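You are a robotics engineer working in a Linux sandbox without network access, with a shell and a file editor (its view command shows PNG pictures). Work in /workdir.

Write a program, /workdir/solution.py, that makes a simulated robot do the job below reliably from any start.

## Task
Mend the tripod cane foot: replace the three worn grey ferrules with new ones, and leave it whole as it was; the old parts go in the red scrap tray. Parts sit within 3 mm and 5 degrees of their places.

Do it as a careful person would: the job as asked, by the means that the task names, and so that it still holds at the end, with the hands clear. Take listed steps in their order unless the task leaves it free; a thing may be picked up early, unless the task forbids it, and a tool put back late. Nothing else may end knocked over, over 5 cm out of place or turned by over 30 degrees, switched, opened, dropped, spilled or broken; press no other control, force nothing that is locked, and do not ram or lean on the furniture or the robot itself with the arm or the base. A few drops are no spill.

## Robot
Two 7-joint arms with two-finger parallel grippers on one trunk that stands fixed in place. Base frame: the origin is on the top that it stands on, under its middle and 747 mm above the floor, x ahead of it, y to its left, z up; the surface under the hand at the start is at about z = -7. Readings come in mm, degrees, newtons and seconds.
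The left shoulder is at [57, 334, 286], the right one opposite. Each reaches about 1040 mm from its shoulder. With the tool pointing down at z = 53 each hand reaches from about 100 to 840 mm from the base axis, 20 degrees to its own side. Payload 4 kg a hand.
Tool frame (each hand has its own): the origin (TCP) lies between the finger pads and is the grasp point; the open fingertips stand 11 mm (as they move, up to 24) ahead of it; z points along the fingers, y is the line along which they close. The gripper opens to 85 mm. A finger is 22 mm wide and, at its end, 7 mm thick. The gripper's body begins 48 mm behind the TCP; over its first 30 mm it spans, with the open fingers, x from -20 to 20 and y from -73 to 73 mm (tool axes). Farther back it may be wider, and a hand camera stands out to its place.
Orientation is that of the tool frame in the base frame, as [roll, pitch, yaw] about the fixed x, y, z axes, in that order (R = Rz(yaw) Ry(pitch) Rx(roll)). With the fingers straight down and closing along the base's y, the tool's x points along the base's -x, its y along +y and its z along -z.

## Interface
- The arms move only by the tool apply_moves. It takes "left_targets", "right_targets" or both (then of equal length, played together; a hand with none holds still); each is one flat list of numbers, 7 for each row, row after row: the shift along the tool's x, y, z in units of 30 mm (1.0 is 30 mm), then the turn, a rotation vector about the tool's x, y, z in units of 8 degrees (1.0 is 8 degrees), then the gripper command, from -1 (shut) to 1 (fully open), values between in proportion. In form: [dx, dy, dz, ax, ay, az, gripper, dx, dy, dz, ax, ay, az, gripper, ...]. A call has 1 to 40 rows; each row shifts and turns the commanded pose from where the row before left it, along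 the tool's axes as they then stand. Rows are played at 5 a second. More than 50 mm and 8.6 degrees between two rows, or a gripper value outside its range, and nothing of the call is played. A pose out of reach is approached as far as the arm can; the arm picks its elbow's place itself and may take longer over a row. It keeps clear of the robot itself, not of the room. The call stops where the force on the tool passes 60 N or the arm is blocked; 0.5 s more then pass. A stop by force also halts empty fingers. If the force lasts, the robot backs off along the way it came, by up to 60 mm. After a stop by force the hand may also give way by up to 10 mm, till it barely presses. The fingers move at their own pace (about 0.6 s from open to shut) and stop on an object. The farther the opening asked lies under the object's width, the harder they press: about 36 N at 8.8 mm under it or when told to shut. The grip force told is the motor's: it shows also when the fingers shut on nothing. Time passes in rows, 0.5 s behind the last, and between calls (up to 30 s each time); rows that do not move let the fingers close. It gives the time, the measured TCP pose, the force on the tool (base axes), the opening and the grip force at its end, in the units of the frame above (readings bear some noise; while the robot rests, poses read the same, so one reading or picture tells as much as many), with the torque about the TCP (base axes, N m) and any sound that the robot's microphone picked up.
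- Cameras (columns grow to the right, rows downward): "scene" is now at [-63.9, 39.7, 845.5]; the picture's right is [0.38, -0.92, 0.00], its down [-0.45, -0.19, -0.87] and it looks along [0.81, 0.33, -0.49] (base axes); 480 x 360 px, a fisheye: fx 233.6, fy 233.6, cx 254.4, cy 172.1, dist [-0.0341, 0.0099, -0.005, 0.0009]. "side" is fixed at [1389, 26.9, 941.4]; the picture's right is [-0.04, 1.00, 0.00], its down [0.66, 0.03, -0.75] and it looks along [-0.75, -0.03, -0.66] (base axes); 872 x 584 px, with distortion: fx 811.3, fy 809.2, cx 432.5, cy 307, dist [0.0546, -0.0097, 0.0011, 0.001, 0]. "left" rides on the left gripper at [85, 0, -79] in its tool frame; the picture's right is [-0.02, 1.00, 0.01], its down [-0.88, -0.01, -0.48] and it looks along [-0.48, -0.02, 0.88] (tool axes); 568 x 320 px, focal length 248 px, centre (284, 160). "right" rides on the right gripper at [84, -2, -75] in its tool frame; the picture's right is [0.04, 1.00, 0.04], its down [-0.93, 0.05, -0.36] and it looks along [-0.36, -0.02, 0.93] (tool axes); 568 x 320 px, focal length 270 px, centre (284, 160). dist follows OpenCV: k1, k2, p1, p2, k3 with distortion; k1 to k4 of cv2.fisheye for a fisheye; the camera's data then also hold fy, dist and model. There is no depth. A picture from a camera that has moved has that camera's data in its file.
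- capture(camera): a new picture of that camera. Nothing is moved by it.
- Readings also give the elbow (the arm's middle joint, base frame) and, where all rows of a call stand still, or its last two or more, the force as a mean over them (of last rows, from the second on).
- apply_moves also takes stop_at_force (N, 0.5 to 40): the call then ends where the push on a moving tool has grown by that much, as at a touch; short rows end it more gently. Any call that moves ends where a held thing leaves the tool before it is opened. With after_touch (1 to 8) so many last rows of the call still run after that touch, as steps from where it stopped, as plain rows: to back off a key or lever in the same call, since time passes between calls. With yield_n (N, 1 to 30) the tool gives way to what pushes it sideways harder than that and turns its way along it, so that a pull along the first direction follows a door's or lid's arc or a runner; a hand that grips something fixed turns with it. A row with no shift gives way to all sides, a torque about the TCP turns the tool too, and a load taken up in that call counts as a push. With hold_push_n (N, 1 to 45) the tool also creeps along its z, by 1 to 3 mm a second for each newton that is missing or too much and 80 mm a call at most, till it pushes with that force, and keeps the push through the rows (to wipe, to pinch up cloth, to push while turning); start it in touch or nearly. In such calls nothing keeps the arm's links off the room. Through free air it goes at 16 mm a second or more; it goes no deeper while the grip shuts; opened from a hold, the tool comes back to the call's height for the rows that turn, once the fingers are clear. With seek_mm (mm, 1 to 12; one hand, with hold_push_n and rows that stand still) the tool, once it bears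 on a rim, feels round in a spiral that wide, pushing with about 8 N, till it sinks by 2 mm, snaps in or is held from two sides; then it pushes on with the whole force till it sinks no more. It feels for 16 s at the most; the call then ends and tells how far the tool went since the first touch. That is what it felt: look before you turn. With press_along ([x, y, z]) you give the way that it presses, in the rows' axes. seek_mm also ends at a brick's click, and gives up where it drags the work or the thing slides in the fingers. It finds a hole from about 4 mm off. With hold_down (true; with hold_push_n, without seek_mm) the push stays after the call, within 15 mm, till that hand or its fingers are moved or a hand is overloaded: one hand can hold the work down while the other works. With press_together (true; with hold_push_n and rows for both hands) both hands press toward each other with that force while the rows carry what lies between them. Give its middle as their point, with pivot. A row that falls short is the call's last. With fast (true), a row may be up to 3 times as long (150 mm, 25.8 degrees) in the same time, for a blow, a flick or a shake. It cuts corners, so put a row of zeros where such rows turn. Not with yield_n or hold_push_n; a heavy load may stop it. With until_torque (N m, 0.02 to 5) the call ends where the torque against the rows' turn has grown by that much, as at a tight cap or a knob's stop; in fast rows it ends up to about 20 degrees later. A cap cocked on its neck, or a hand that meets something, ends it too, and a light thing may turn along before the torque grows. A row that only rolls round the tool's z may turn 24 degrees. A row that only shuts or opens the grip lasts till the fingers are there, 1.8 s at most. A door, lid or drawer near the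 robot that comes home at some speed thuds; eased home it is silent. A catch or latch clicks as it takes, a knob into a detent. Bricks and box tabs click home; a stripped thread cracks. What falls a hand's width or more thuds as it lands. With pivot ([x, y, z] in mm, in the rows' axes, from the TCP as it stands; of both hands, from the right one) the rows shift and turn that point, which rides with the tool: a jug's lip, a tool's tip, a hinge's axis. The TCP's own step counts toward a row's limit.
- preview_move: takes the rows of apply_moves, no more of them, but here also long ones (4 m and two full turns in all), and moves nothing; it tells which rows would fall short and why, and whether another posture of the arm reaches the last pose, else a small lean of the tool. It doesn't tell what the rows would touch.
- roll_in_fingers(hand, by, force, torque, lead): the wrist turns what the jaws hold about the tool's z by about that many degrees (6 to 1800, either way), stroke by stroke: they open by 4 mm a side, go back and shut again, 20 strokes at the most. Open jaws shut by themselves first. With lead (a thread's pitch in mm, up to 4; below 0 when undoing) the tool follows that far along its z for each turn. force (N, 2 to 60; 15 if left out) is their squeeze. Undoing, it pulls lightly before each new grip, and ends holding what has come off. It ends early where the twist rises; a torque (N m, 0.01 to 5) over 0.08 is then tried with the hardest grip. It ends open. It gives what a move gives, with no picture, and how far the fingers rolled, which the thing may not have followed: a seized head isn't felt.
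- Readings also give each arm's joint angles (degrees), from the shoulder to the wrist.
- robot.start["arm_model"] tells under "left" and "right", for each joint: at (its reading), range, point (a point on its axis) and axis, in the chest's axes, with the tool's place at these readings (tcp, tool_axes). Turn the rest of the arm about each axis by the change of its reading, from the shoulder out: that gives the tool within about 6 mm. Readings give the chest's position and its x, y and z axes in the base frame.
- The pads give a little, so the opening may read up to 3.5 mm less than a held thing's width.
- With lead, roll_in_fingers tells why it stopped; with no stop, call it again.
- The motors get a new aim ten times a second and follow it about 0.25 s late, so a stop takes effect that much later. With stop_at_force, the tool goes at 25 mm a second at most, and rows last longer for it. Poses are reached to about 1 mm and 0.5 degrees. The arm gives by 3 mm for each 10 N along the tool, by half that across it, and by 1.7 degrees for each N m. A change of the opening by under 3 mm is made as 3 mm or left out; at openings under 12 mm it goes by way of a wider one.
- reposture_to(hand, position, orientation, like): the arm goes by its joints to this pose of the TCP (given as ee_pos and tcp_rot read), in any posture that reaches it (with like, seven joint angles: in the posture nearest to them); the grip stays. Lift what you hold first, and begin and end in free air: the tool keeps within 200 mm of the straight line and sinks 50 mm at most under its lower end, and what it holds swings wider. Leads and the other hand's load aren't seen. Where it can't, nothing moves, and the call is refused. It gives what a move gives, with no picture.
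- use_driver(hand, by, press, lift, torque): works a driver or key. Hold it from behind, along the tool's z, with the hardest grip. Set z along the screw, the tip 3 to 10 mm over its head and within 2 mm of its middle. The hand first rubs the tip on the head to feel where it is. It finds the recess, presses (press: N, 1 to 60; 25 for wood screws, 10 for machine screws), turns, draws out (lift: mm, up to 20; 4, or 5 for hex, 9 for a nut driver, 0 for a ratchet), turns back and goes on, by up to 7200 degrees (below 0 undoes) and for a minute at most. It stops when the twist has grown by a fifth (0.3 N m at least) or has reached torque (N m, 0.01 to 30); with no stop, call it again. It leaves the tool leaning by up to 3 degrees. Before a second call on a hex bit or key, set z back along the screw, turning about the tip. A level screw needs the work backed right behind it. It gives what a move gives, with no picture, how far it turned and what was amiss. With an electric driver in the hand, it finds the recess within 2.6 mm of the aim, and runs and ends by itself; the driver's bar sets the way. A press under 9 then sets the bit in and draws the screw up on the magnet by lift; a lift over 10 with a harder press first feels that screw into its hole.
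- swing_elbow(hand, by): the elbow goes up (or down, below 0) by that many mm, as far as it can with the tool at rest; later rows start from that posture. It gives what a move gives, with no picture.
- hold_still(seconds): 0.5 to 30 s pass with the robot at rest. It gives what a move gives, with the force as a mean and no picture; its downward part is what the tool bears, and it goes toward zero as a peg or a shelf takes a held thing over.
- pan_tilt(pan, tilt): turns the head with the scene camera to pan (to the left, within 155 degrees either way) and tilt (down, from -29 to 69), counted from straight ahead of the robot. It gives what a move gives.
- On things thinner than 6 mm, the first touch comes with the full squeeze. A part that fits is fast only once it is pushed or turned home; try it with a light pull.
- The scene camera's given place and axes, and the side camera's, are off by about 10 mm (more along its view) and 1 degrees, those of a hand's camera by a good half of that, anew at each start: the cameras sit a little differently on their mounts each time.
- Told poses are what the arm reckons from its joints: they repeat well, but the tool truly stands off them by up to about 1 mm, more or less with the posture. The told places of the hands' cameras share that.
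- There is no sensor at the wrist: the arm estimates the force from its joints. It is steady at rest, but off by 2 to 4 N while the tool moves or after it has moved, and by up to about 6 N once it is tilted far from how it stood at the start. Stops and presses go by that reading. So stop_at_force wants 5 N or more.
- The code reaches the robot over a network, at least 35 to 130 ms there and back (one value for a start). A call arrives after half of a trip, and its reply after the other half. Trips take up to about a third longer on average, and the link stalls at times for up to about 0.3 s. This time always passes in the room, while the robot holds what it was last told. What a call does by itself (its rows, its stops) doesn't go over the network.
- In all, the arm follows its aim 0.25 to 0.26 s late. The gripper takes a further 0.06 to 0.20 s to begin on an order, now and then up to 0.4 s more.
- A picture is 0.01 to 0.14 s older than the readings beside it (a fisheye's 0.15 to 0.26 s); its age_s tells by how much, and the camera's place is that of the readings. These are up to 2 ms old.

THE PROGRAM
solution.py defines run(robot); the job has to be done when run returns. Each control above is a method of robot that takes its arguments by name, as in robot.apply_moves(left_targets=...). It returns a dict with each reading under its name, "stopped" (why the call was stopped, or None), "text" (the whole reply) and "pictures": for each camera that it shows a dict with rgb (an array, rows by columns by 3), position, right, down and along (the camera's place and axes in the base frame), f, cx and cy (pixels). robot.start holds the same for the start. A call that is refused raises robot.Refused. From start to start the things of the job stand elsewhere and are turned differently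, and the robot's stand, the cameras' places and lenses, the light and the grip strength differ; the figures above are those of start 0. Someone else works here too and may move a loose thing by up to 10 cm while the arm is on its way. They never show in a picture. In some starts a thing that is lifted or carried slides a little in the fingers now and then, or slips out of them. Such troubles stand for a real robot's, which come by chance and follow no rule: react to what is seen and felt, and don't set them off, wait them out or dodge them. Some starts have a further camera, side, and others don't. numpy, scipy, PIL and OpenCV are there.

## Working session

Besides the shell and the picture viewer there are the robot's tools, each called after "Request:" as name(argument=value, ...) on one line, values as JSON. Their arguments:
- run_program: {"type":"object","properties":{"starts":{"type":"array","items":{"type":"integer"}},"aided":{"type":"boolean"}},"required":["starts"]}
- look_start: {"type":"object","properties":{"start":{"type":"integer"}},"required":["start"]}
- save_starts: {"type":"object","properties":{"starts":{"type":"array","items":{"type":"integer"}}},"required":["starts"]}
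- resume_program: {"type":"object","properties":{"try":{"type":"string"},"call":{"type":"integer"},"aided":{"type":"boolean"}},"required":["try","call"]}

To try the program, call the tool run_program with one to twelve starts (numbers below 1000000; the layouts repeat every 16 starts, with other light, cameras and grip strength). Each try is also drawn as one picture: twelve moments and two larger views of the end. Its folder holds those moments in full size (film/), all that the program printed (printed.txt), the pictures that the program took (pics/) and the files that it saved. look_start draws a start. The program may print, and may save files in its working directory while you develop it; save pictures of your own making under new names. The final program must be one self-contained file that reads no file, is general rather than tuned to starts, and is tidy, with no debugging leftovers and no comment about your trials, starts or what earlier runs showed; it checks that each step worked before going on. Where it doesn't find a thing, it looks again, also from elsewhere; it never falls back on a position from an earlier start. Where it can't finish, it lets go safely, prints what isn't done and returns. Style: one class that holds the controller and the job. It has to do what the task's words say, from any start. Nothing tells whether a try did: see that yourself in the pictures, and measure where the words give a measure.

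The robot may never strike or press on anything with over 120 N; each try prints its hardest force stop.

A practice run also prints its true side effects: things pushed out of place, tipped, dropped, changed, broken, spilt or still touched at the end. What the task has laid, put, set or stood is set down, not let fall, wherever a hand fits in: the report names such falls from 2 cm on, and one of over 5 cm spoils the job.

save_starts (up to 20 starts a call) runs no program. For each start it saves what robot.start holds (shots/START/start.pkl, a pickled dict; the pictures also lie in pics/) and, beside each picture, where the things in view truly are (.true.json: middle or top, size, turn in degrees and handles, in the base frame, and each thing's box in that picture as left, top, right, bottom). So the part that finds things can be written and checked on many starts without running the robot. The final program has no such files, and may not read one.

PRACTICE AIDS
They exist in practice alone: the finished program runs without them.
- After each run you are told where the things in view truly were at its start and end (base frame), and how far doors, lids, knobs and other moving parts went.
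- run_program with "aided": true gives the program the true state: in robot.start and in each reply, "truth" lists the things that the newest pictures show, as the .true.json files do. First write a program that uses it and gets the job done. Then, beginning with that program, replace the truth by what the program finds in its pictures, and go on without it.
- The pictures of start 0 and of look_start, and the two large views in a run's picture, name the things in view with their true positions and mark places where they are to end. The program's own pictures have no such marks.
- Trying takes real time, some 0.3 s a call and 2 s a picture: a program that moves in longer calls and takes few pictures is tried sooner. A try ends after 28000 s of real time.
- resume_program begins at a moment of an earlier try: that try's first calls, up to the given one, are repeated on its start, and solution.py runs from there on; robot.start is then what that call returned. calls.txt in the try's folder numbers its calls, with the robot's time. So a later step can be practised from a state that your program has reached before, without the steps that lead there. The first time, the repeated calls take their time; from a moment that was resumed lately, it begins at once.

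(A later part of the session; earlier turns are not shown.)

```bash
cd /workdir; cat src/c_plan.py
```

```text
    # ------------------------------------------------------------------ planning

    @staticmethod
    def posture(hand, p, R):
        """Elbow, wrist, and the wrist's bend and roll, for one tool pose or many."""
        wrist = p - WRIST * R[..., 2]
        line = unit(wrist - SHOULDER[hand])
        span = np.linalg.norm(wrist - SHOULDER[hand], axis=-1, keepdims=True)
        along = np.minimum((UPPER_ARM ** 2 + span ** 2 - FOREARM ** 2) / (2 * span), UPPER_ARM - 1)
        outward = unit(np.cross(UP, line))
        swivel = np.radians(SWIVEL * SIDE[hand])
        bulge = np.cos(swivel) * np.cross(line, outward) + np.sin(swivel) * outward
        elbow = SHOULDER[hand] + along * line + np.sqrt(UPPER_ARM ** 2 - along ** 2) * bulge
        forearm = np.einsum("...i,...ij->...j", unit(wrist - elbow), R)
        return elbow, wrist, np.degrees(np.arccos(forearm[..., 2])), azimuth(forearm)

    def joint_angles(self, hand, p, R):
        """The seven joint angles of that posture."""
        elbow, wrist, bend, roll = self.posture(hand, p, R)
        upper, fore = unit(elbow - SHOULDER[hand]), unit(wrist - elbow)
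        hinges = np.cross(UP, upper), np.cross(upper, fore), np.cross(fore, R[:, 2])
        twists = [SIDE[hand] * np.degrees(np.arctan2(np.cross(a, b) @ link, a @ b))
                  for a, b, link in zip(hinges, hinges[1:], (upper, fore))]
        return np.array([-SIDE[hand] * azimuth(upper), np.degrees(np.arccos(upper[2])), twists[0],
                         np.degrees(np.arccos(upper @ fore)), twists[1], bend, -SIDE[hand] * roll])

    def strain(self, hand, p, R):
        """Cost of poses near the arm's limits."""
        _, wrist, bend, roll = self.posture(hand, p, R)
        span = np.linalg.norm(wrist - SHOULDER[hand], axis=-1)
        excess = [(span - 640) / 15, (340 - span) / 12, (bend - 98) / 3, (35 - bend) / 5, (abs(roll) - 115) / 9]
        return sum(over(x) ** 2 for x in excess)

    def strength(self, hand, p, R):
        """The upward pull that the joints' torque limits leave beside the arm's own weight."""
        shoulder = SHOULDER[hand]
        elbow, wrist, _, _ = self.posture(hand, p, R)
        upper, fore = elbow - shoulder, wrist - elbow
        weights = [(22.8, shoulder + 0.51 * upper), (15.8, elbow + 0.58 * fore), (21.9, wrist + 0.44 * (p - wrist))]
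        joints = [(shoulder, np.cross(UP, upper), 39e3, 0), (shoulder, upper, 39e3, 1),
                  (elbow, np.cross(upper, fore), 39e3, 1), (elbow, fore, 9e3, 2),
                  (wrist, np.cross(fore, p - wrist), 9e3, 2)]
        pulls = []
        for point, axis, limit, first in joints:
            arm = np.cross(UP, unit(axis))
            lever = dot(p - point, arm)
            own = sum(weight * dot(centre - point, arm) for weight, centre in weights[first:])
            pulls.append((limit - own * np.sign(lever)) / np.maximum(abs(lever), 1.0))
        return np.min(pulls, axis=0)

    @staticmethod
    def fingertip(opening):
        return 24 - 13 * (max(opening, 0) / 85) ** 2.7

    def body(self, hand, p, R, opening):
        """Balls (x, y, z, radius) that cover the hand and forearm at each pose; the fingertips come first."""
        tip, y = self.fingertip(opening), opening / 2
        knuckle = 42 + opening / 8
        half = [(x, y + 4, tip - z, 4.5) for z in (4, 14) for x in (-7, 7)]
        half += [(x, y + 7, tip - 28, 8) for x in (-4, 4)] + [(0, y + 16, -22, 16), (0, y / 2 + 33, -45, 21)]
        half += [(0, knuckle, -72, 23), (0, 15, -70, 24), (58, 27, -153, 25)]
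        balls = [(x, s * y, z, r) for x, y, z, r in half for s in (-1, 1)]
        balls += [(81, 0, -98, 21), (62, 0, -122, 20), (-38, 0, -98, 24), (-38, 0, -110, 23)]
        balls += [(0, 0, z, 46) for z in (-118, -150, -185, -220, -255)] + [(0, 0, -WRIST, 75)]
        balls = np.array(balls, float)
        elbow, wrist, _, _ = self.posture(hand, p, R)
        forearm = np.stack([wrist + part * (elbow - wrist) for part in (0.3, 0.6, 0.9)], axis=1)
        centres = np.concatenate([p[:, None] + np.einsum("nij,kj->nki", R, balls[:, :3]), forearm], axis=1)
        return np.dstack([centres, np.tile(np.r_[balls[:, 3], 55, 55, 55], (len(p), 1))])

    @staticmethod
    def gap(bodies, balls):
        apart = cdist(bodies[..., :3].reshape(-1, 3), balls[:, :3]) - balls[:, 3]
        return (apart.min(axis=1).reshape(bodies.shape[:2]) - bodies[..., 3]).min(axis=1)

    @staticmethod
    def tightness(gap):
        return over(16 - gap) ** 2 / 20 + 8 * over(2 - gap)

    def board(self):
        return self.hub[2] - BOARD_DEPTH

    def spoke(self, leg):
        return heading(self.yaw + 120.0 * leg)

    def tread(self, leg):
        return self.hub + LEG_CIRCLE * self.spoke(leg)

    def in_tray(self, along, across):
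        middle, angle = self.tray
        return middle + along * heading(angle) + across * heading(angle + 90)

    def lay_out(self):
        """Note the flat places on the board, opposite the tray, and take what stands beyond the tray to be tall."""
        across = heading(self.yaw + 90) * np.sign(heading(self.yaw + 90) @ (self.tray[0] - self.hub))
        self.stands = [self.hub - BOARD_DEPTH * UP - a * across + b * self.spoke(0) for a in (120, 200) for b in (-95, 0, 95)]
        self.wall = [(*self.tray[0] + 135 * across + b * self.spoke(0) + z * UP, 32) for b in range(-256, 257, 32) for z in (35, 80)]

    @staticmethod
    def cover(ferrule):
        tread, axis = ferrule
        return [(*tread - 9 * axis, HEAD + 2), (*tread - 27 * axis, NECK + 3)]

    def obstacles(self, but=None):
        """Balls that cover the things on the board, without the ferrule or leg whose tread is at `but`."""
        def other(tread):
            return but is None or np.linalg.norm(tread - but) > 20

        balls = [(*self.hub + r * heading(self.yaw + 45 + a) - (DISC_DEPTH + depth) * UP, size)
                 for r, n, depth, size in DISC_AND_BLOCK for a in np.arange(n) * 360 / n]
        for leg in range(3):
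            tread = self.tread(leg)
            if other(tread):
                balls += [(*tread - TUBE_DEPTH * UP - r * self.spoke(leg), 10) for r in range(8, 70, 14)]
                balls += [(*tread - depth * UP, 10) for depth in range(17, 60, 13)]
                if self.wears[leg] != "bare":
                    balls += self.cover((tread, UP))
        balls += [ball for ferrule in self.spares + self.scrap if other(ferrule[0]) for ball in self.cover(ferrule)]
        long, short = TRAY_HALF - 2
        rim = [(a, s * short) for a in np.linspace(-long, long, 18) for s in (-1, 1)]
        rim += [(s * long, b) for b in np.linspace(-short, short, 13) for s in (-1, 1)]
        balls += [(*self.in_tray(a, b) + (TRAY_RIM - TRAY_FLOOR - 4) * UP, 5) for a, b in rim]
        return np.array(balls + self.wall)

    @staticmethod
    def lowest_tip(lean):
        """The lowest point of the shut fingertips in the tool frame."""
        return np.array([-10.0 * np.sign(lean), 0, 24])

    def hold(self, lean, ferrule):
        """Where in the tool frame to hold a ferrule, by the angle between the tool and its axis."""
        axis = np.array([np.sin(np.radians(lean)), 0, -np.cos(np.radians(lean))])
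        if ferrule[1][2] > 0.7:
            return (3 if self.is_on_leg(ferrule) else 8) * UP + 6 * axis, axis
        return 15 * UP + (7 if ferrule[1][2] > -0.7 else 27) * axis, axis

    @staticmethod
    def spins(held, ferrule, step=15):
        """The tool poses round a ferrule's axis that put the held pose onto it."""
        spin = Rotation.from_rotvec(np.outer(np.arange(0, 360, step), UP), degrees=True).as_matrix()
        R = frame(ferrule[1]) @ spin @ frame(held[1]).T
        return ferrule[0] - R @ held[0], R

    def rate(self, hand, held, ferrule):
        """Those poses and what each costs in reach and in clearance, on the way in as well."""
        p, R = self.spins(held, ferrule)
        cost = self.strain(hand, p, R) + over(0.93 + R[:, 2, 2]) * 8
        near = (cost < FEASIBLE) & (R[:, 2, 2] < -0.55)
        cost[~near] += 10 * FEASIBLE
        for failed, at, turn in self.failed[-3:]:
            cost += 4 * (failed == hand) * (np.linalg.norm(p - at, axis=1) < 15) * (np.sum(R * turn, axis=(1, 2)) > 2.7)
        if near.any():
            bodies, balls = self.body(hand, p[near], R[near], OPEN), self.obstacles(ferrule[0])
            back = np.pad(unit(UP - R[near, :, 2]), ((0, 0), (0, 1)))[:, None]
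            sweep = [bodies + by * back for by in (0, 30, 65)] + [self.body(hand, p[near], R[near], 2 * NECK + 5)]
            gap = np.min([self.gap(stage, balls) for stage in sweep], axis=0)
            low = bodies[..., 2] - bodies[..., 3]
            gap = np.minimum(gap, low[:, 12:].min(axis=1) - self.board())
            headroom = np.min([self.gap(self.cover(ferrule) + by * back, balls) for by in (15, 30, 65)], axis=0)
            sunk = self.floor(ferrule) + 1 - low[:, :12].min(axis=1)
            cost[near] += self.tightness(gap) + 10 * over(sunk) + 15 * over(-5 - headroom)
        return p, R, cost

    def best(self, hand, held, ferrules):
        """The cheapest (cost, tool pose, ferrule pose) for a held pose and a choice of places."""
        choices = []
        for ferrule in ferrules:
            p, R, cost = self.rate(hand, held, ferrule)
            cost += abs(self.posture(hand, p, R)[3]) / 400
            i = np.argmin(cost)
            choices.append((cost[i], (p[i], R[i]), ferrule))
        return min(choices, key=lambda choice: choice[0])

    def plan_carry(self, ferrule, places):
        """The cheapest (cost, hand, lean, grasp pose) to take a ferrule to one of the places."""
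        tilt = np.degrees(np.arccos(np.clip(ferrule[1][2], -1, 1)))
        plans = [(np.inf, None, None, None)]
        for hand, lean in itertools.product(HANDS, range(-170, 181, 10)):
            if abs(abs(lean) - tilt) < 57:
                held = self.hold(lean, ferrule)
                cost, grasp, _ = self.best(hand, held, [ferrule])
                cost += abs(lean - 20) / 50
                if cost < min(plan[0] for plan in plans):
                    plans.append((cost + self.best(hand, held, places)[0], hand, lean, grasp))
        return min(plans, key=lambda plan: plan[0])

    def plan_shove(self, ferrule):
        """The cheapest (cost, hand, first pose, stroke) for shut fingertips to push a ferrule into the open."""
        balls = self.obstacles(ferrule[0])
        turns = [(orient(side, lean), lean) for side in range(0, 360, 20) for lean in (-50, -30, -10, 10, 30, 50)]
        R, tips = np.array([R for R, _ in turns]), np.array([R @ self.lowest_tip(lean) for R, lean in turns])
        spot = self.middle(ferrule) * LEVEL + (max(self.floor(ferrule), self.board()) + 6) * UP
        plans = []
        for hand, way, behind in itertools.product(HANDS, heading(range(0, 360, 20)), (28, 37)):
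            p = spot - behind * way - tips * UP - 24 * R[:, :, 2] * LEVEL
            bodies, back = self.body(hand, p, R, 0), np.pad(unit(UP - R[:, :, 2]), ((0, 0), (0, 1)))[:, None]
            gap, jam = np.min([self.gap(bodies + by * back, self.obstacles()) for by in (0, 30, 65)], axis=0), 0
            for shift in range(0, 61, 12):
                stroke = (behind - 24 + shift) * way
                gap = np.minimum(gap, self.gap(bodies + np.r_[stroke, 0], balls))
                room = self.gap(np.array([self.cover((ferrule[0] + shift * way + z * UP, ferrule[1])) for z in (0, 30, 65)]), balls)
                if shift > 0:
                    jam = max(jam, -7 - room[0])
                    cost = self.strain(hand, p, R) + self.tightness(gap + 3) + 6 * jam + 2.5 * over(20 - room.min())
                    i = np.argmin(cost)
                    plans.append((cost[i] + shift / 20, hand, (p[i], R[i]), stroke))
        return min(plans, key=lambda plan: plan[0])

    def tray_places(self, axes=(UP,)):
        """Poses, with these axes, at the free places in the tray."""
        grounds = [self.in_tray(a, b) for a in (-48, 0, 48) for b in (-14, 14)]
        room = [min([np.linalg.norm((ground - self.middle(old)) * LEVEL) for old in self.scrap + self.spares] + [42])
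                for ground in grounds]
        return [self.resting(ground, axis) for ground, free in zip(grounds, room) if free == max(room) for axis in axes]

    def bench_places(self, axes, but=None):
        """Poses, with these axes, at the flat places that are free."""
        room = np.minimum(self.gap(np.array([[(*stand + HEAD * UP, 0)] for stand in self.stands]), self.obstacles(but)), 25)
        room -= [100 * self.is_in_tray(stand) for stand in self.stands]
        return [self.resting(stand, axis) for stand, free in zip(self.stands, room) if free == max(room) for axis in axes]

    def is_on_leg(self, ferrule):
        return ferrule[0][2] > self.hub[2] - 20

    def is_in_tray(self, point):
        middle, angle = self.tray
        return all(abs(heading([angle, angle + 90]) @ (point - middle)) < TRAY_HALF - 8)

    @staticmethod
    def middle(ferrule):
        return ferrule[0] - HEIGHT / 2 * ferrule[1]

    def floor(self, ferrule):
        """The height of what a loose ferrule rests on."""
        return min(self.board() + TRAY_FLOOR, ferrule[0][2] - self.resting(0 * UP, ferrule[1])[0][2])

    @staticmethod
    def resting(ground, axis):
        """The pose of a ferrule with that axis whose middle is over a point of the ground it rests on."""
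        across, rise = np.sqrt(over(1 - axis[2] ** 2)), HEIGHT / 2 * axis[2]
        return ground + max(NECK * across + rise, HEAD * across - rise) * UP + HEIGHT / 2 * axis, axis

    def tube_holds(self, leg):
        """Poses that grip the level part of a leg, and their own costs."""
        holds = []
        for turn, lean, roll, inset in itertools.product((0, 180), range(10, 51, 8), (-10, 0, 10), (25, 31)):
            R = orient(azimuth(self.spoke(leg)) + turn, -lean if turn else lean, roll)
            p = self.tread(leg) - inset * self.spoke(leg) - TUBE_DEPTH * UP - (17.5 + lean / 10) * R[:, 2]
            holds.append((p, R, abs(roll) / 4 + (inset - 25) / 6 + abs(lean - 30) / 20))
        return [np.array(x) for x in zip(*holds)]

    def disc_holds(self, leg):
        """Poses that set the shut fingertips on the disc, opposite a leg, and their own costs."""
        holds = []
        for side, lean in itertools.product(range(0, 360, 15), (-30, -20, -10, 10, 20, 30)):
            R = orient(side, lean)
            corner = R @ self.lowest_tip(lean)
            holds.append((self.hub - 27 * self.spoke(leg) - DISC_DEPTH * UP - corner, R, abs(lean) / 20))
        return [np.array(x) for x in zip(*holds)]

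    def plan_pair(self, leg, pulling):
        """The hand to work on a leg's ferrule, its lean and turn, and the pose in which the other holds the foot."""
        ferrule = (self.tread(leg), UP)
        hp, hR, own = self.tube_holds(leg) if pulling else self.disc_holds(leg)
        plans = []
        for hand in HANDS:
            holders = self.body(OTHER[hand], hp, hR, 30 if pulling else 0)
            held_cost = own + self.strain(OTHER[hand], hp, hR)
            held_cost += self.tightness(self.gap(holders[:, 12:], self.obstacles(ferrule[0])))
            for lean in range(-40, 51, 10):
                held = self.hold(lean, ferrule)
                held = held if pulling else (self.lowest_tip(lean), held[1])
                p, R, cost = self.rate(hand, held, ferrule)
                if pulling:
                    cost += over(62 - self.strength(hand, p, R)) ** 2 / 15
                    cost += self.best(hand, held, self.tray_places())[0] / 2
                for i in np.argsort(cost)[:10]:
                    worker = self.body(hand, p[i:i + 1], R[i:i + 1], OPEN)[0]
                    total = cost[i] + (lean < 0) + held_cost + self.tightness(self.gap(holders, worker) - 4)
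                    j = np.argmin(total)
                    plans.append((total[j], hand, held, R[i], (hp[j], hR[j])))
        return min(plans, key=lambda plan: plan[0])
```

```bash
cd /workdir; cat src/d_see.py
```

```text
    # ------------------------------------------------------------------ seeing

    @staticmethod
    def told_camera(picture):
        return np.array(picture["position"], float), np.array([picture[k] for k in ("right", "down", "along")]).T

    def camera(self, view):
        """Place and axes of a picture's camera, corrected for how it really sits on its bracket."""
        place, axes = self.told_camera(view)
        error = self.mount_error[view["hand"]]
        return place + axes @ error[:3], axes @ Rotation.from_rotvec(error[3:], degrees=True).as_matrix()

    def project(self, view, points):
        place, axes = self.camera(view)
        q = (points - place) @ axes
        return q[..., :2] / np.maximum(q[..., 2:], 1.0) * view["f"] + [view["cx"], view["cy"]]

    def sample(self, view, points):
        """The colours seen toward a 2-D array of points, and which of them are in plain view."""
        at = self.project(view, points).astype(np.float32)
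        return cv2.remap(view["rgb"], at, None, cv2.INTER_LINEAR), cv2.remap(view["free"], at, None, 0) > 0

    @staticmethod
    def grid(middle, reach, pitch):
        x, y = np.meshgrid(*[np.arange(-reach, reach + pitch / 2, pitch)] * 2, indexing="ij")
        return middle + np.dstack([x, y, 0 * x])

    def see(self, hand):
        """A picture from a hand's camera, with a mask of what its fingers and their load leave free."""
        view = dict(self.robot.capture(camera=hand)["pictures"][hand], hand=hand, pose=self.pose(hand))
        view["rgb"] = cv2.GaussianBlur(np.asarray(view["rgb"], np.float32), (0, 0), 0.6)
        view["free"] = np.pad(np.ones(np.subtract(view["rgb"].shape[:2], 4), np.uint8), 2)
        p, R = self.pose(hand)
        y, tip, hulls = self.width(hand) / 2, self.fingertip(self.width(hand)) + 2, []
        for side, part in itertools.product((-1, 1), ([(y - 1, tip), (y + 10, tip), (y - 1, -20), (y + 19, -15)],
                                                      [(y - 1, -18), (y + 32, -14), (78, -58), (8, -58)])):
            corners = np.array([(x, side * b, z) for b, z in part for x in ((-12, 12) if z > 0 else (-19, 19))])
            hulls.append(p + corners @ R.T)
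        return self.masked(view, hulls, [] if self.held[hand] is None else [self.carried(hand)])

    def masked(self, view, hulls, ferrules):
        """The picture without what these convex bodies and ferrules cover."""
        free = view["free"].copy()
        for hull in hulls + [points + 2 * normals for points, normals in (self.outline(view, f) for f in ferrules)]:
            cv2.fillConvexPoly(free, cv2.convexHull(np.rint(self.project(view, hull)).astype(np.int32)), 0)
        return dict(view, free=free)

    def past_foot(self, view):
        """The picture without the foot, which hides what lies below it."""
        ball = (TUBE + 1.5) * unit(np.array(list(itertools.product((-1, 0, 1), repeat=3))))
        hulls = [self.hub - DISC_DEPTH * UP + (DISC + 1.5) * heading(range(0, 360, 15))]
        for leg in range(3):
            knee = self.tread(leg) - TUBE_DEPTH * UP
            for end in (self.hub - TUBE_DEPTH * UP, self.tread(leg) - LEG_END_DEPTH * UP):
                hulls.append(np.r_[knee + ball, end + ball])
        return self.masked(view, hulls, [(self.tread(leg), UP) for leg in range(3) if self.wears[leg] != "bare"])

    def changes(self, view):
        """The picture redrawn dark where it differs from the first one that was taken from its place."""
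        place, axes = self.camera(view)
        row, column = np.indices(view["free"].shape)
        rays = np.dstack([column - view["cx"], row - view["cy"], np.full(row.shape, view["f"])]) @ axes.T
        before, free = self.sample(view["before"], place + 330 * unit(rays))
        change = np.log((view["rgb"] + 10) / (before + 10))
        free &= view["free"] > 0
        change -= np.median(change[free], axis=0)
        shade = np.minimum(2 * abs(change.mean(axis=2)), 0.45)  # counts less than hue, since shadows change it too
        odd = np.maximum(shade, 12 * cv2.GaussianBlur(change, (0, 0), 0.8).std(axis=2))
        return dict(view, rgb=np.dstack([200 * np.exp(-np.tanh(odd) * 1.5)] * 3), free=free.astype(np.uint8))

    def view_pose(self, hand, point, distance, R):
        """The tool pose that shows a point in the middle of the picture's free part."""
        place, axes = self.mount[hand]
        ahead = unit(unit(24 * UP - place) + unit(axes @ [0, -0.6, 1]))
        return point - R @ (place + distance * ahead), R

    def look(self, hand, point, distance, turn=0.0, lean=20.0):
        """Take a picture of a point, with the tool as near to that turn and lean as the arm likes."""
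        side = azimuth(point - SHOULDER[hand]) - 15 * SIDE[hand] + turn
        choices = []
        for aside, more in itertools.product(range(-45, 46, 15), range(-20, 31, 5)):
            p, R = self.view_pose(hand, point, distance, orient(side + aside, lean + more))
            p += over(self.clear_height() - p[2]) * UP
            choices.append((self.strain(hand, p, R) + abs(aside) / 5 + abs(more) / 2, (p, R)))
        self.enter(hand, min(choices, key=lambda choice: choice[0])[1])
        return self.see(hand)

    def look_again(self, view):
        self.enter(view["hand"], view["pose"])
        return dict(self.see(view["hand"]), before=view)

    def spots(self, view, middle, reach, pitch, rings=WORN_SPOT):
        """Where a round pattern shows at the height of `middle`, best first."""
        ground = self.grid(middle, reach, pitch)
        colours, free = self.sample(view, ground)
        pattern = np.interp(np.linalg.norm(self.grid(0, rings[0][-1], pitch), axis=2), *rings).astype(np.float32)
        pattern = cv2.GaussianBlur(pattern, (0, 0), 0.9 * np.linalg.norm(view["position"] - middle) / view["f"] / pitch)
        match = np.pad(cv2.matchTemplate(colours.mean(axis=2), pattern, cv2.TM_CCOEFF_NORMED), len(pattern) // 2)
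        free = ndimage.minimum_filter(free, len(pattern) * 3 // 4)
        found = []
        for i, j in np.argwhere((match == ndimage.maximum_filter(match, len(pattern))) & (match > 0.68) & free):
            lines = match[i - 1:i + 2, j], match[i, j - 1:j + 2]
            finer = [(c - a) / max(4 * b - 2 * a - 2 * c, 1e-6) for a, b, c in lines]
            found.append((match[i, j], ground[i, j] + pitch * np.r_[finer, 0]))
        return [spot for _, spot in sorted(found, key=lambda pair: -pair[0])[:15]]

    def three_spots(self, view, middle, reach):
        """The three worn treads of the foot, in counter-clockwise order from the one nearest the robot."""
        for trio in itertools.combinations(self.spots(view, middle, reach, 1.0), 3):
            sides = np.linalg.norm(trio - np.roll(trio, 1, axis=0), axis=1) / (LEG_CIRCLE * 3 ** 0.5)
            if abs(sides.mean() - 1) < 0.14 and np.ptp(sides) < 0.05:
                trio = sorted(trio, key=lambda spot: azimuth(spot - np.mean(trio, axis=0)))
                return np.roll(trio, -np.argmin([spot[0] for spot in trio]), axis=0)
        return None

    def calibrate(self, views):
        """Find the foot and the cameras' true seats together, from the worn spots in many pictures."""
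        marks = []
        for view in views:
            found = {leg: self.spots(view, self.tread(leg), 36, 0.5) for leg in range(3)}
            legs = [leg for leg in found if found[leg]]
            if len(legs) > 1:
                marks.append((view, legs, self.project(view, np.array([found[leg][0] for leg in legs]))))
        if any(sum(view["hand"] == hand for view, _, _ in marks) < 3 for hand in HANDS):
            raise Setback("the worn ferrules were not seen from enough sides")

        def misfit(x):
            self.hub, self.yaw = x[:3], x[3]
            self.mount_error = {"left": x[4:10], "right": x[10:16]}
            off = [x[4:16] / np.tile(np.repeat([5.0, 0.7], 3), 2), x[16:] / 0.4]
            for (view, legs, pixels), sway in zip(marks, x[16:].reshape(-1, 3)):
                off.append((self.project(view, sway + [self.tread(leg) for leg in legs]) - pixels).ravel() / 0.2)
            return np.concatenate(off)

        first = np.r_[self.hub, self.yaw, np.zeros(12 + 3 * len(marks))]
        off = misfit(optimize.least_squares(misfit, first, loss="soft_l1", f_scale=2.0).x)
        if np.median(abs(off)) > 2:
            raise Setback("the pictures of the foot do not agree")
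        treads = [self.fit(views, (self.tread(leg), UP), "worn", (2, 2, 0, 0, 0, 0), 2.5)[0][0] for leg in range(3)]
        self.spot_offset = np.mean(treads, axis=0) - self.hub
        self.hub = self.hub + self.spot_offset

    def outline(self, view, pose):
        """Points on a ferrule's outline as a picture shows it, and the directions leading out of it."""
        depth, radius = np.array(PROFILE).T[:, :, None, None]
        skin = pose[0] + (radius * heading(np.arange(0, 360, 3)) - depth * UP).reshape(-1, 3) @ frame(pose[1]).T
        rays = unit(skin - self.camera(view)[0])
        flat = rays @ frame(unit(rays.mean(axis=0)))
        sector = azimuth(flat) // 7.5
        order = np.lexsort((flat[:, 2], sector))
        outermost = order[np.unique(sector[order], return_index=True)[1]]
        rays = rays[outermost]
        return skin[outermost], unit(np.cross(np.roll(rays, -2, axis=0) - np.roll(rays, 2, axis=0), rays))

    def edges(self, view, points, normals, reach, dark):
        """How far out from each outline point the picture's edge lies, its contrast, and whether it is in view."""
        pixel = np.linalg.norm(points[0] - view["position"]) / view["f"]
        steps = np.arange(-reach - 2 * pixel, reach + 2.1 * pixel, pixel / 4)
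        colours, free = self.sample(view, points[:, None] + steps[:, None] * normals[:, None])
        rise = ndimage.gaussian_filter1d(colours, 3, axis=1, order=1) * 12
        rise = rise.mean(axis=2) if dark else np.linalg.norm(rise, axis=2) / 3 ** 0.5
        inside = np.roll(colours.mean(axis=2), 7, axis=1) + 15
        peak = (rise == ndimage.maximum_filter1d(rise, 5, axis=1)) & (abs(steps) <= reach)
        contrast = peak * rise / (inside if dark else colours.mean(axis=2) / 2 + 8)
        at = np.argmax(np.tanh(contrast / 0.3) * (1 - 0.4 * abs(steps) / reach), axis=1)
        return steps[at], contrast[np.arange(len(at)), at], free[np.arange(len(at)), at]

    def fit(self, views, pose, kind, slack=(10, 10, 0, 0, 0, 0), reach=8.0):
        """Move a pose, by about its slack along and about x, y and z, until its outline lies on edges.

        Returns it with the share of its visible outline that then does."""
        (tread, axis), slack, change = pose, np.array(slack, float), np.zeros(6)
        for reach in np.geomspace(reach, 1.5, 5):
            rows, offs, weights = [], [], []
            for view in views:
                points, normals = self.outline(view, pose)
                off, contrast, free = self.edges(view, points, normals, reach, kind == "new")
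                rows.append(np.c_[normals, np.radians(np.cross(points - self.middle(pose), normals))][free] * slack)
                offs.append(off[free])
                weights.append(np.clip(contrast[free] / 0.12 - 0.6, 0, 1))
            rows, offs, weights = map(np.concatenate, (rows, offs, weights))
            step = np.zeros(6)
            for _ in range(4):
                trust = weights / (1 + ((offs - rows @ step) * 4 / reach) ** 2) / (reach / 2) ** 2
                step = np.linalg.solve(rows.T * trust @ rows + np.eye(6), rows.T @ (trust * offs) - change)
            change += step
            turned = Rotation.from_rotvec(change[3:] * slack[3:], degrees=True).apply(axis)
            pose = tread + change[:3] * slack[:3] + HEIGHT / 2 * (turned - axis), turned
        return pose, weights @ (abs(offs - rows @ step) < 1.0) / max(len(offs), 20 if len(views) == 1 else 110)

    def best_fit(self, views, guesses, kind):
        """The best fit from many guesses, stopping early where it is plainly right or hopeless."""
        best = None, -1.0
        for tried, guess in enumerate(guesses):
            best = max(best, self.fit(views, guess, kind, (10, 10, 6, 0, 0, 25), 10), key=lambda fit: fit[1])
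            if best[1] > 0.85 or (tried > 1 and best[1] < 0.15):
                break
        return best

    def blobs(self, views, middle, reach):
        """Places at the height of `middle` where something dark of a ferrule's size shows, best first."""
        ground = self.grid(middle, reach + 40, 2.0)
        total, count = np.zeros((2, *ground.shape[:2]))
        core = cv2.getStructuringElement(cv2.MORPH_ELLIPSE, (9, 9))
        for view in views:
            colours, free = self.sample(view, ground)
            if free.any():
                shade = np.where(free, colours.mean(axis=2), np.median(colours[free]))
                darker = np.log((cv2.medianBlur(shade.astype(np.uint8), 45) + 10.0) / (shade + 10))
                total += free * cv2.erode(np.where(free, np.tanh(over(darker)), 1), core)
                count += free
        score = cv2.GaussianBlur(total / np.maximum(count, 1 + (len(views) > 1)), (0, 0), 2)
        score *= np.linalg.norm(ground - middle, axis=2) <= reach
        peaks = (score == ndimage.maximum_filter(score, 13)) & (score > 0.2)
        return list(ground[peaks][np.argsort(-score[peaks])][:10])

    def kind_of(self, views, ferrule):
        """Whether a ferrule is black or grey beside the rest of the pictures."""
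        shades = []
        for view in views:
            colours, free = self.sample(view, np.linspace(self.middle(ferrule), self.outline(view, ferrule)[0], 9)[1:-2])
            if free.mean() > 0.1:
                shades.append(np.percentile(colours[free], 85) / np.percentile(view["rgb"][::4, ::4], 75))
        return shades and ("new" if np.median(shades) < 0.45 else "worn")

    def red(self, view, points):
        """Which points look red, and which are in plain view."""
        colours, free = self.sample(view, points)
        colours /= np.percentile(view["rgb"][::4, ::4], 75)
        return free & (colours[..., 0] > 1.45 * colours[..., 1:].mean(axis=2) + 0.03), free

    def find_tray(self, view, slack=9.0):
        """Take the tray's place from a picture. Returns whether it shows the tray whole."""
        ground = self.grid(self.hub + (TRAY_RIM - BOARD_DEPTH) * UP, 420, 2.0)
        red, _ = self.red(view, ground)
        patches, n = ndimage.label(ndimage.binary_dilation(ndimage.binary_opening(red), iterations=9))
        for patch in range(1, n + 1):
            middle, size, angle = cv2.minAreaRect(ground[red & (patches == patch)][:, :2].astype(np.float32))
            if np.abs(sorted(size)[::-1] - 2 * TRAY_HALF).max() < slack:
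                self.tray = np.r_[middle, self.board() + TRAY_FLOOR], angle + 90 * (size[0] < size[1])
                return True
        return False

    def treads(self, views, kind, middle, reach):
        """The treads of a kind that show at the height of `middle`."""
        if kind == "worn":
            spots = [(view, spot + self.spot_offset) for view in views for spot in self.spots(view, middle, reach, 0.7)]
            return [spot for view, spot in spots if self.fit([view], (spot, UP), kind, (1, 1, 0, 0, 0, 0), 2)[1] > 0.35]
        fits = [self.fit(views, (blob + 8 * UP, UP), kind, (10, 10, 1, 0, 0, 0))
                for blob in self.blobs(views, middle - 8 * UP, reach)]
        return [pose[0] for pose, share in fits if share > 0.55 and self.kind_of(views, pose) == kind]

    def locate_foot(self, views):
        """Take the foot's place from the ferrules that it wears. Returns the kind seen on each leg."""
        marks = [(tread, kind) for kind in ("worn", "new") for tread in self.treads(views, kind, self.hub, LEG_CIRCLE + 120)]
        choices = []
        for (a, _), (b, _) in itertools.permutations(marks, 2):
            turn = wrap(3 * (azimuth(b - a) - 150 - self.yaw)) / 3
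            if abs(np.linalg.norm(b - a) - LEG_CIRCLE * 3 ** 0.5) < 4 and abs(turn) < 25:
                hub = (a + b) / 2 + np.cross(UP, unit(b - a)) * LEG_CIRCLE / 2
                choices.append([(leg, tread, kind) for leg in range(3) for tread, kind in marks
                                if np.linalg.norm(hub + LEG_CIRCLE * heading(self.yaw + turn + 120 * leg) - tread) < 4])
        if not choices:
            return {}
        legs, treads, kinds = zip(*max(choices, key=len))
        spokes = LEG_CIRCLE * self.spoke(np.array(legs))
        spread = treads - np.mean(treads, axis=0)
        self.yaw += np.degrees(np.arctan2(np.cross(spokes, spread)[:, 2].sum(), dot(spokes, spread).sum()))
        self.hub = self.hub + LEVEL * np.mean(treads - self.tread(np.array(legs)), axis=0)
        return dict(zip(legs, kinds))

    def leg_end(self, view, leg):
        """Where the round, chamfered end of a bare leg shows near its place, if it does."""
        ground = self.grid(self.tread(leg) - LEG_END_DEPTH * UP, 13, 0.25)
        colours, free = self.sample(view, ground)
        slope = np.stack(np.gradient(cv2.GaussianBlur(np.log(colours + 10), (0, 0), 2), axis=(0, 1)), axis=-1)
        score = np.zeros((33, 33))
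        for x, y, _ in heading(np.arange(0, 360, 7.5)):
            edge = np.linalg.norm(slope @ [x, y], axis=2) - np.linalg.norm(slope @ [y, -x], axis=2)
            for radius in (LEG_END, TUBE):
                i, j = round(36 + 4 * radius * x), round(36 + 4 * radius * y)
                score += np.tanh(over(edge * free)[i:i + 33, j:j + 33] / 0.05) / 48
        return ground[36:-36, 36:-36].reshape(-1, 3)[np.argmax(score)] if score.max() > 0.78 else None

    def refind(self, view, ferrule, kind):
        """A ferrule's exact pose, from a close picture."""
        view = view if self.is_on_leg(ferrule) else self.past_foot(view)
        if kind == "worn" and ferrule[1][2] > 0.9:
            poses = [(tread, UP) for tread in self.treads([view], kind, ferrule[0], 24)]
        elif kind == "worn" and ferrule[1][2] < -0.9:
            poses = [(mouth - HEIGHT * UP, -UP) for mouth in self.spots(view, ferrule[0] + HEIGHT * UP, 26, 0.5, MOUTH)]
        else:
            pose, share = self.fit([view], ferrule, kind, (8, 8, 0, 0, 0, 10), 8 if kind == "new" else 4)
            poses = [pose] if share > (0.5 if kind == "new" else 0.25) and self.kind_of([view], pose) == kind else []
        if not poses:
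            raise Setback(f"a {kind} ferrule is not where it was")
        return poses[0]

    def in_hand(self, hand):
        """Make sure that the ferrule is still held, and see how a new one sits."""
        (p, R), pose, held = self.pose(hand), self.carried(hand), self.held[hand]
        self.held[hand] = None
        there = self.width(hand) > NECK
        if self.load == "new":
            view = self.see(hand)
            pose, share = self.fit([view], pose, "new", (1.5, 1.5, 1.5, 3, 3, 3), 6)
            there = share > 0.4 and self.kind_of([view], pose) == "new"
            held = R.T @ (pose[0] - p), R.T @ pose[1]
        if not there:
            raise Setback(f"a {self.load} ferrule is no longer in the fingers")
        self.held[hand] = held

    def standing_worn(self, views):
        """The loose worn ferrules whose treads or mouths two or more pictures show at one place."""
        choices, found = [], []
        for floor, (rings, axis) in itertools.product((TRAY_FLOOR, 0, -BOARD_THICKNESS), ((WORN_SPOT, UP), (MOUTH, -UP))):
            middle = self.hub + (floor + HEIGHT - BOARD_DEPTH) * UP
            spots = np.reshape([spot for view in views for spot in self.spots(view, middle, 400, 1.0, rings)], (-1, 3))
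            for spot in spots:
                near = over(1 - np.linalg.norm(spots - spot, axis=1) / 7)
                if near.sum() > 1.3 and self.is_in_tray(spot) == (floor > 0):
                    top = near @ spots / near.sum() + self.spot_offset * (rings is WORN_SPOT)
                    choices.append((near.sum(), self.resting(top - HEIGHT * UP, axis)))
        for _, pose in sorted(choices, key=lambda choice: -choice[0]):
            if self.apart(self.middle(pose), found) and self.kind_of(views, pose) == "worn":
                if self.fit(views, pose, "worn", (1, 1, 0, 0, 0, 0), 2)[1] > 0.3:
                    found.append(pose)
        return found

    def apart(self, point, ferrules):
        return all(np.linalg.norm(point - self.middle(ferrule)) > 22 for ferrule in ferrules)

    def loose(self, views, kind, count):
        """Up to so many ferrules of a kind that stand or lie about. Grey ones on their sides show up as changes."""
        if not count:
            return []
        views = [self.past_foot(view) for view in views]
        if kind == "new":
            found, dark, least = [], views, 0.5
            guesses = [(0, axis) for axis in (UP, -UP, *LYING)]
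        else:
            found, views = self.standing_worn(views), [view for view in views if "before" in view]
            dark, least = [self.changes(view) for view in views], 0.38
            guesses = list(itertools.product([0, *9 * heading(range(0, 360, 60))], LYING))
        fits = []
        for blob in self.blobs(dark, self.hub + (HEAD - BOARD_DEPTH) * UP, 480):
            if len(found) + sum(share > 0.7 for _, share in fits) < count and self.apart(blob, found):
                pose, share = self.best_fit(views, [(blob + aside + HEIGHT / 2 * axis, axis) for aside, axis in guesses], kind)
                if share > least and self.kind_of(views, pose) == kind and abs(self.middle(pose)[2] - blob[2]) < 20:
                    fits.append((pose, share))
        for pose, _ in sorted(fits, key=lambda fit: -fit[1]):
            if self.apart(self.middle(pose), found):
                found.append(pose)
        return found[:count]

    def tray_shows(self, view):
        """Whether a close picture shows red inside the tray's rim and none around it."""
        ring = [(a, b) for a, b in itertools.product(np.linspace(-1, 1, 15), repeat=2) if max(abs(a), abs(b)) == 1]
        points = [[self.in_tray(*(TRAY_HALF + margin) * at) for at in ring] for margin in (-6, 25)]
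        red, free = self.red(view, np.array(points) + (TRAY_RIM - TRAY_FLOOR) * UP)
        return red[0].sum() > 0.7 * free[0].sum() and red[1].sum() <= 0.12 * free[1].sum()
```

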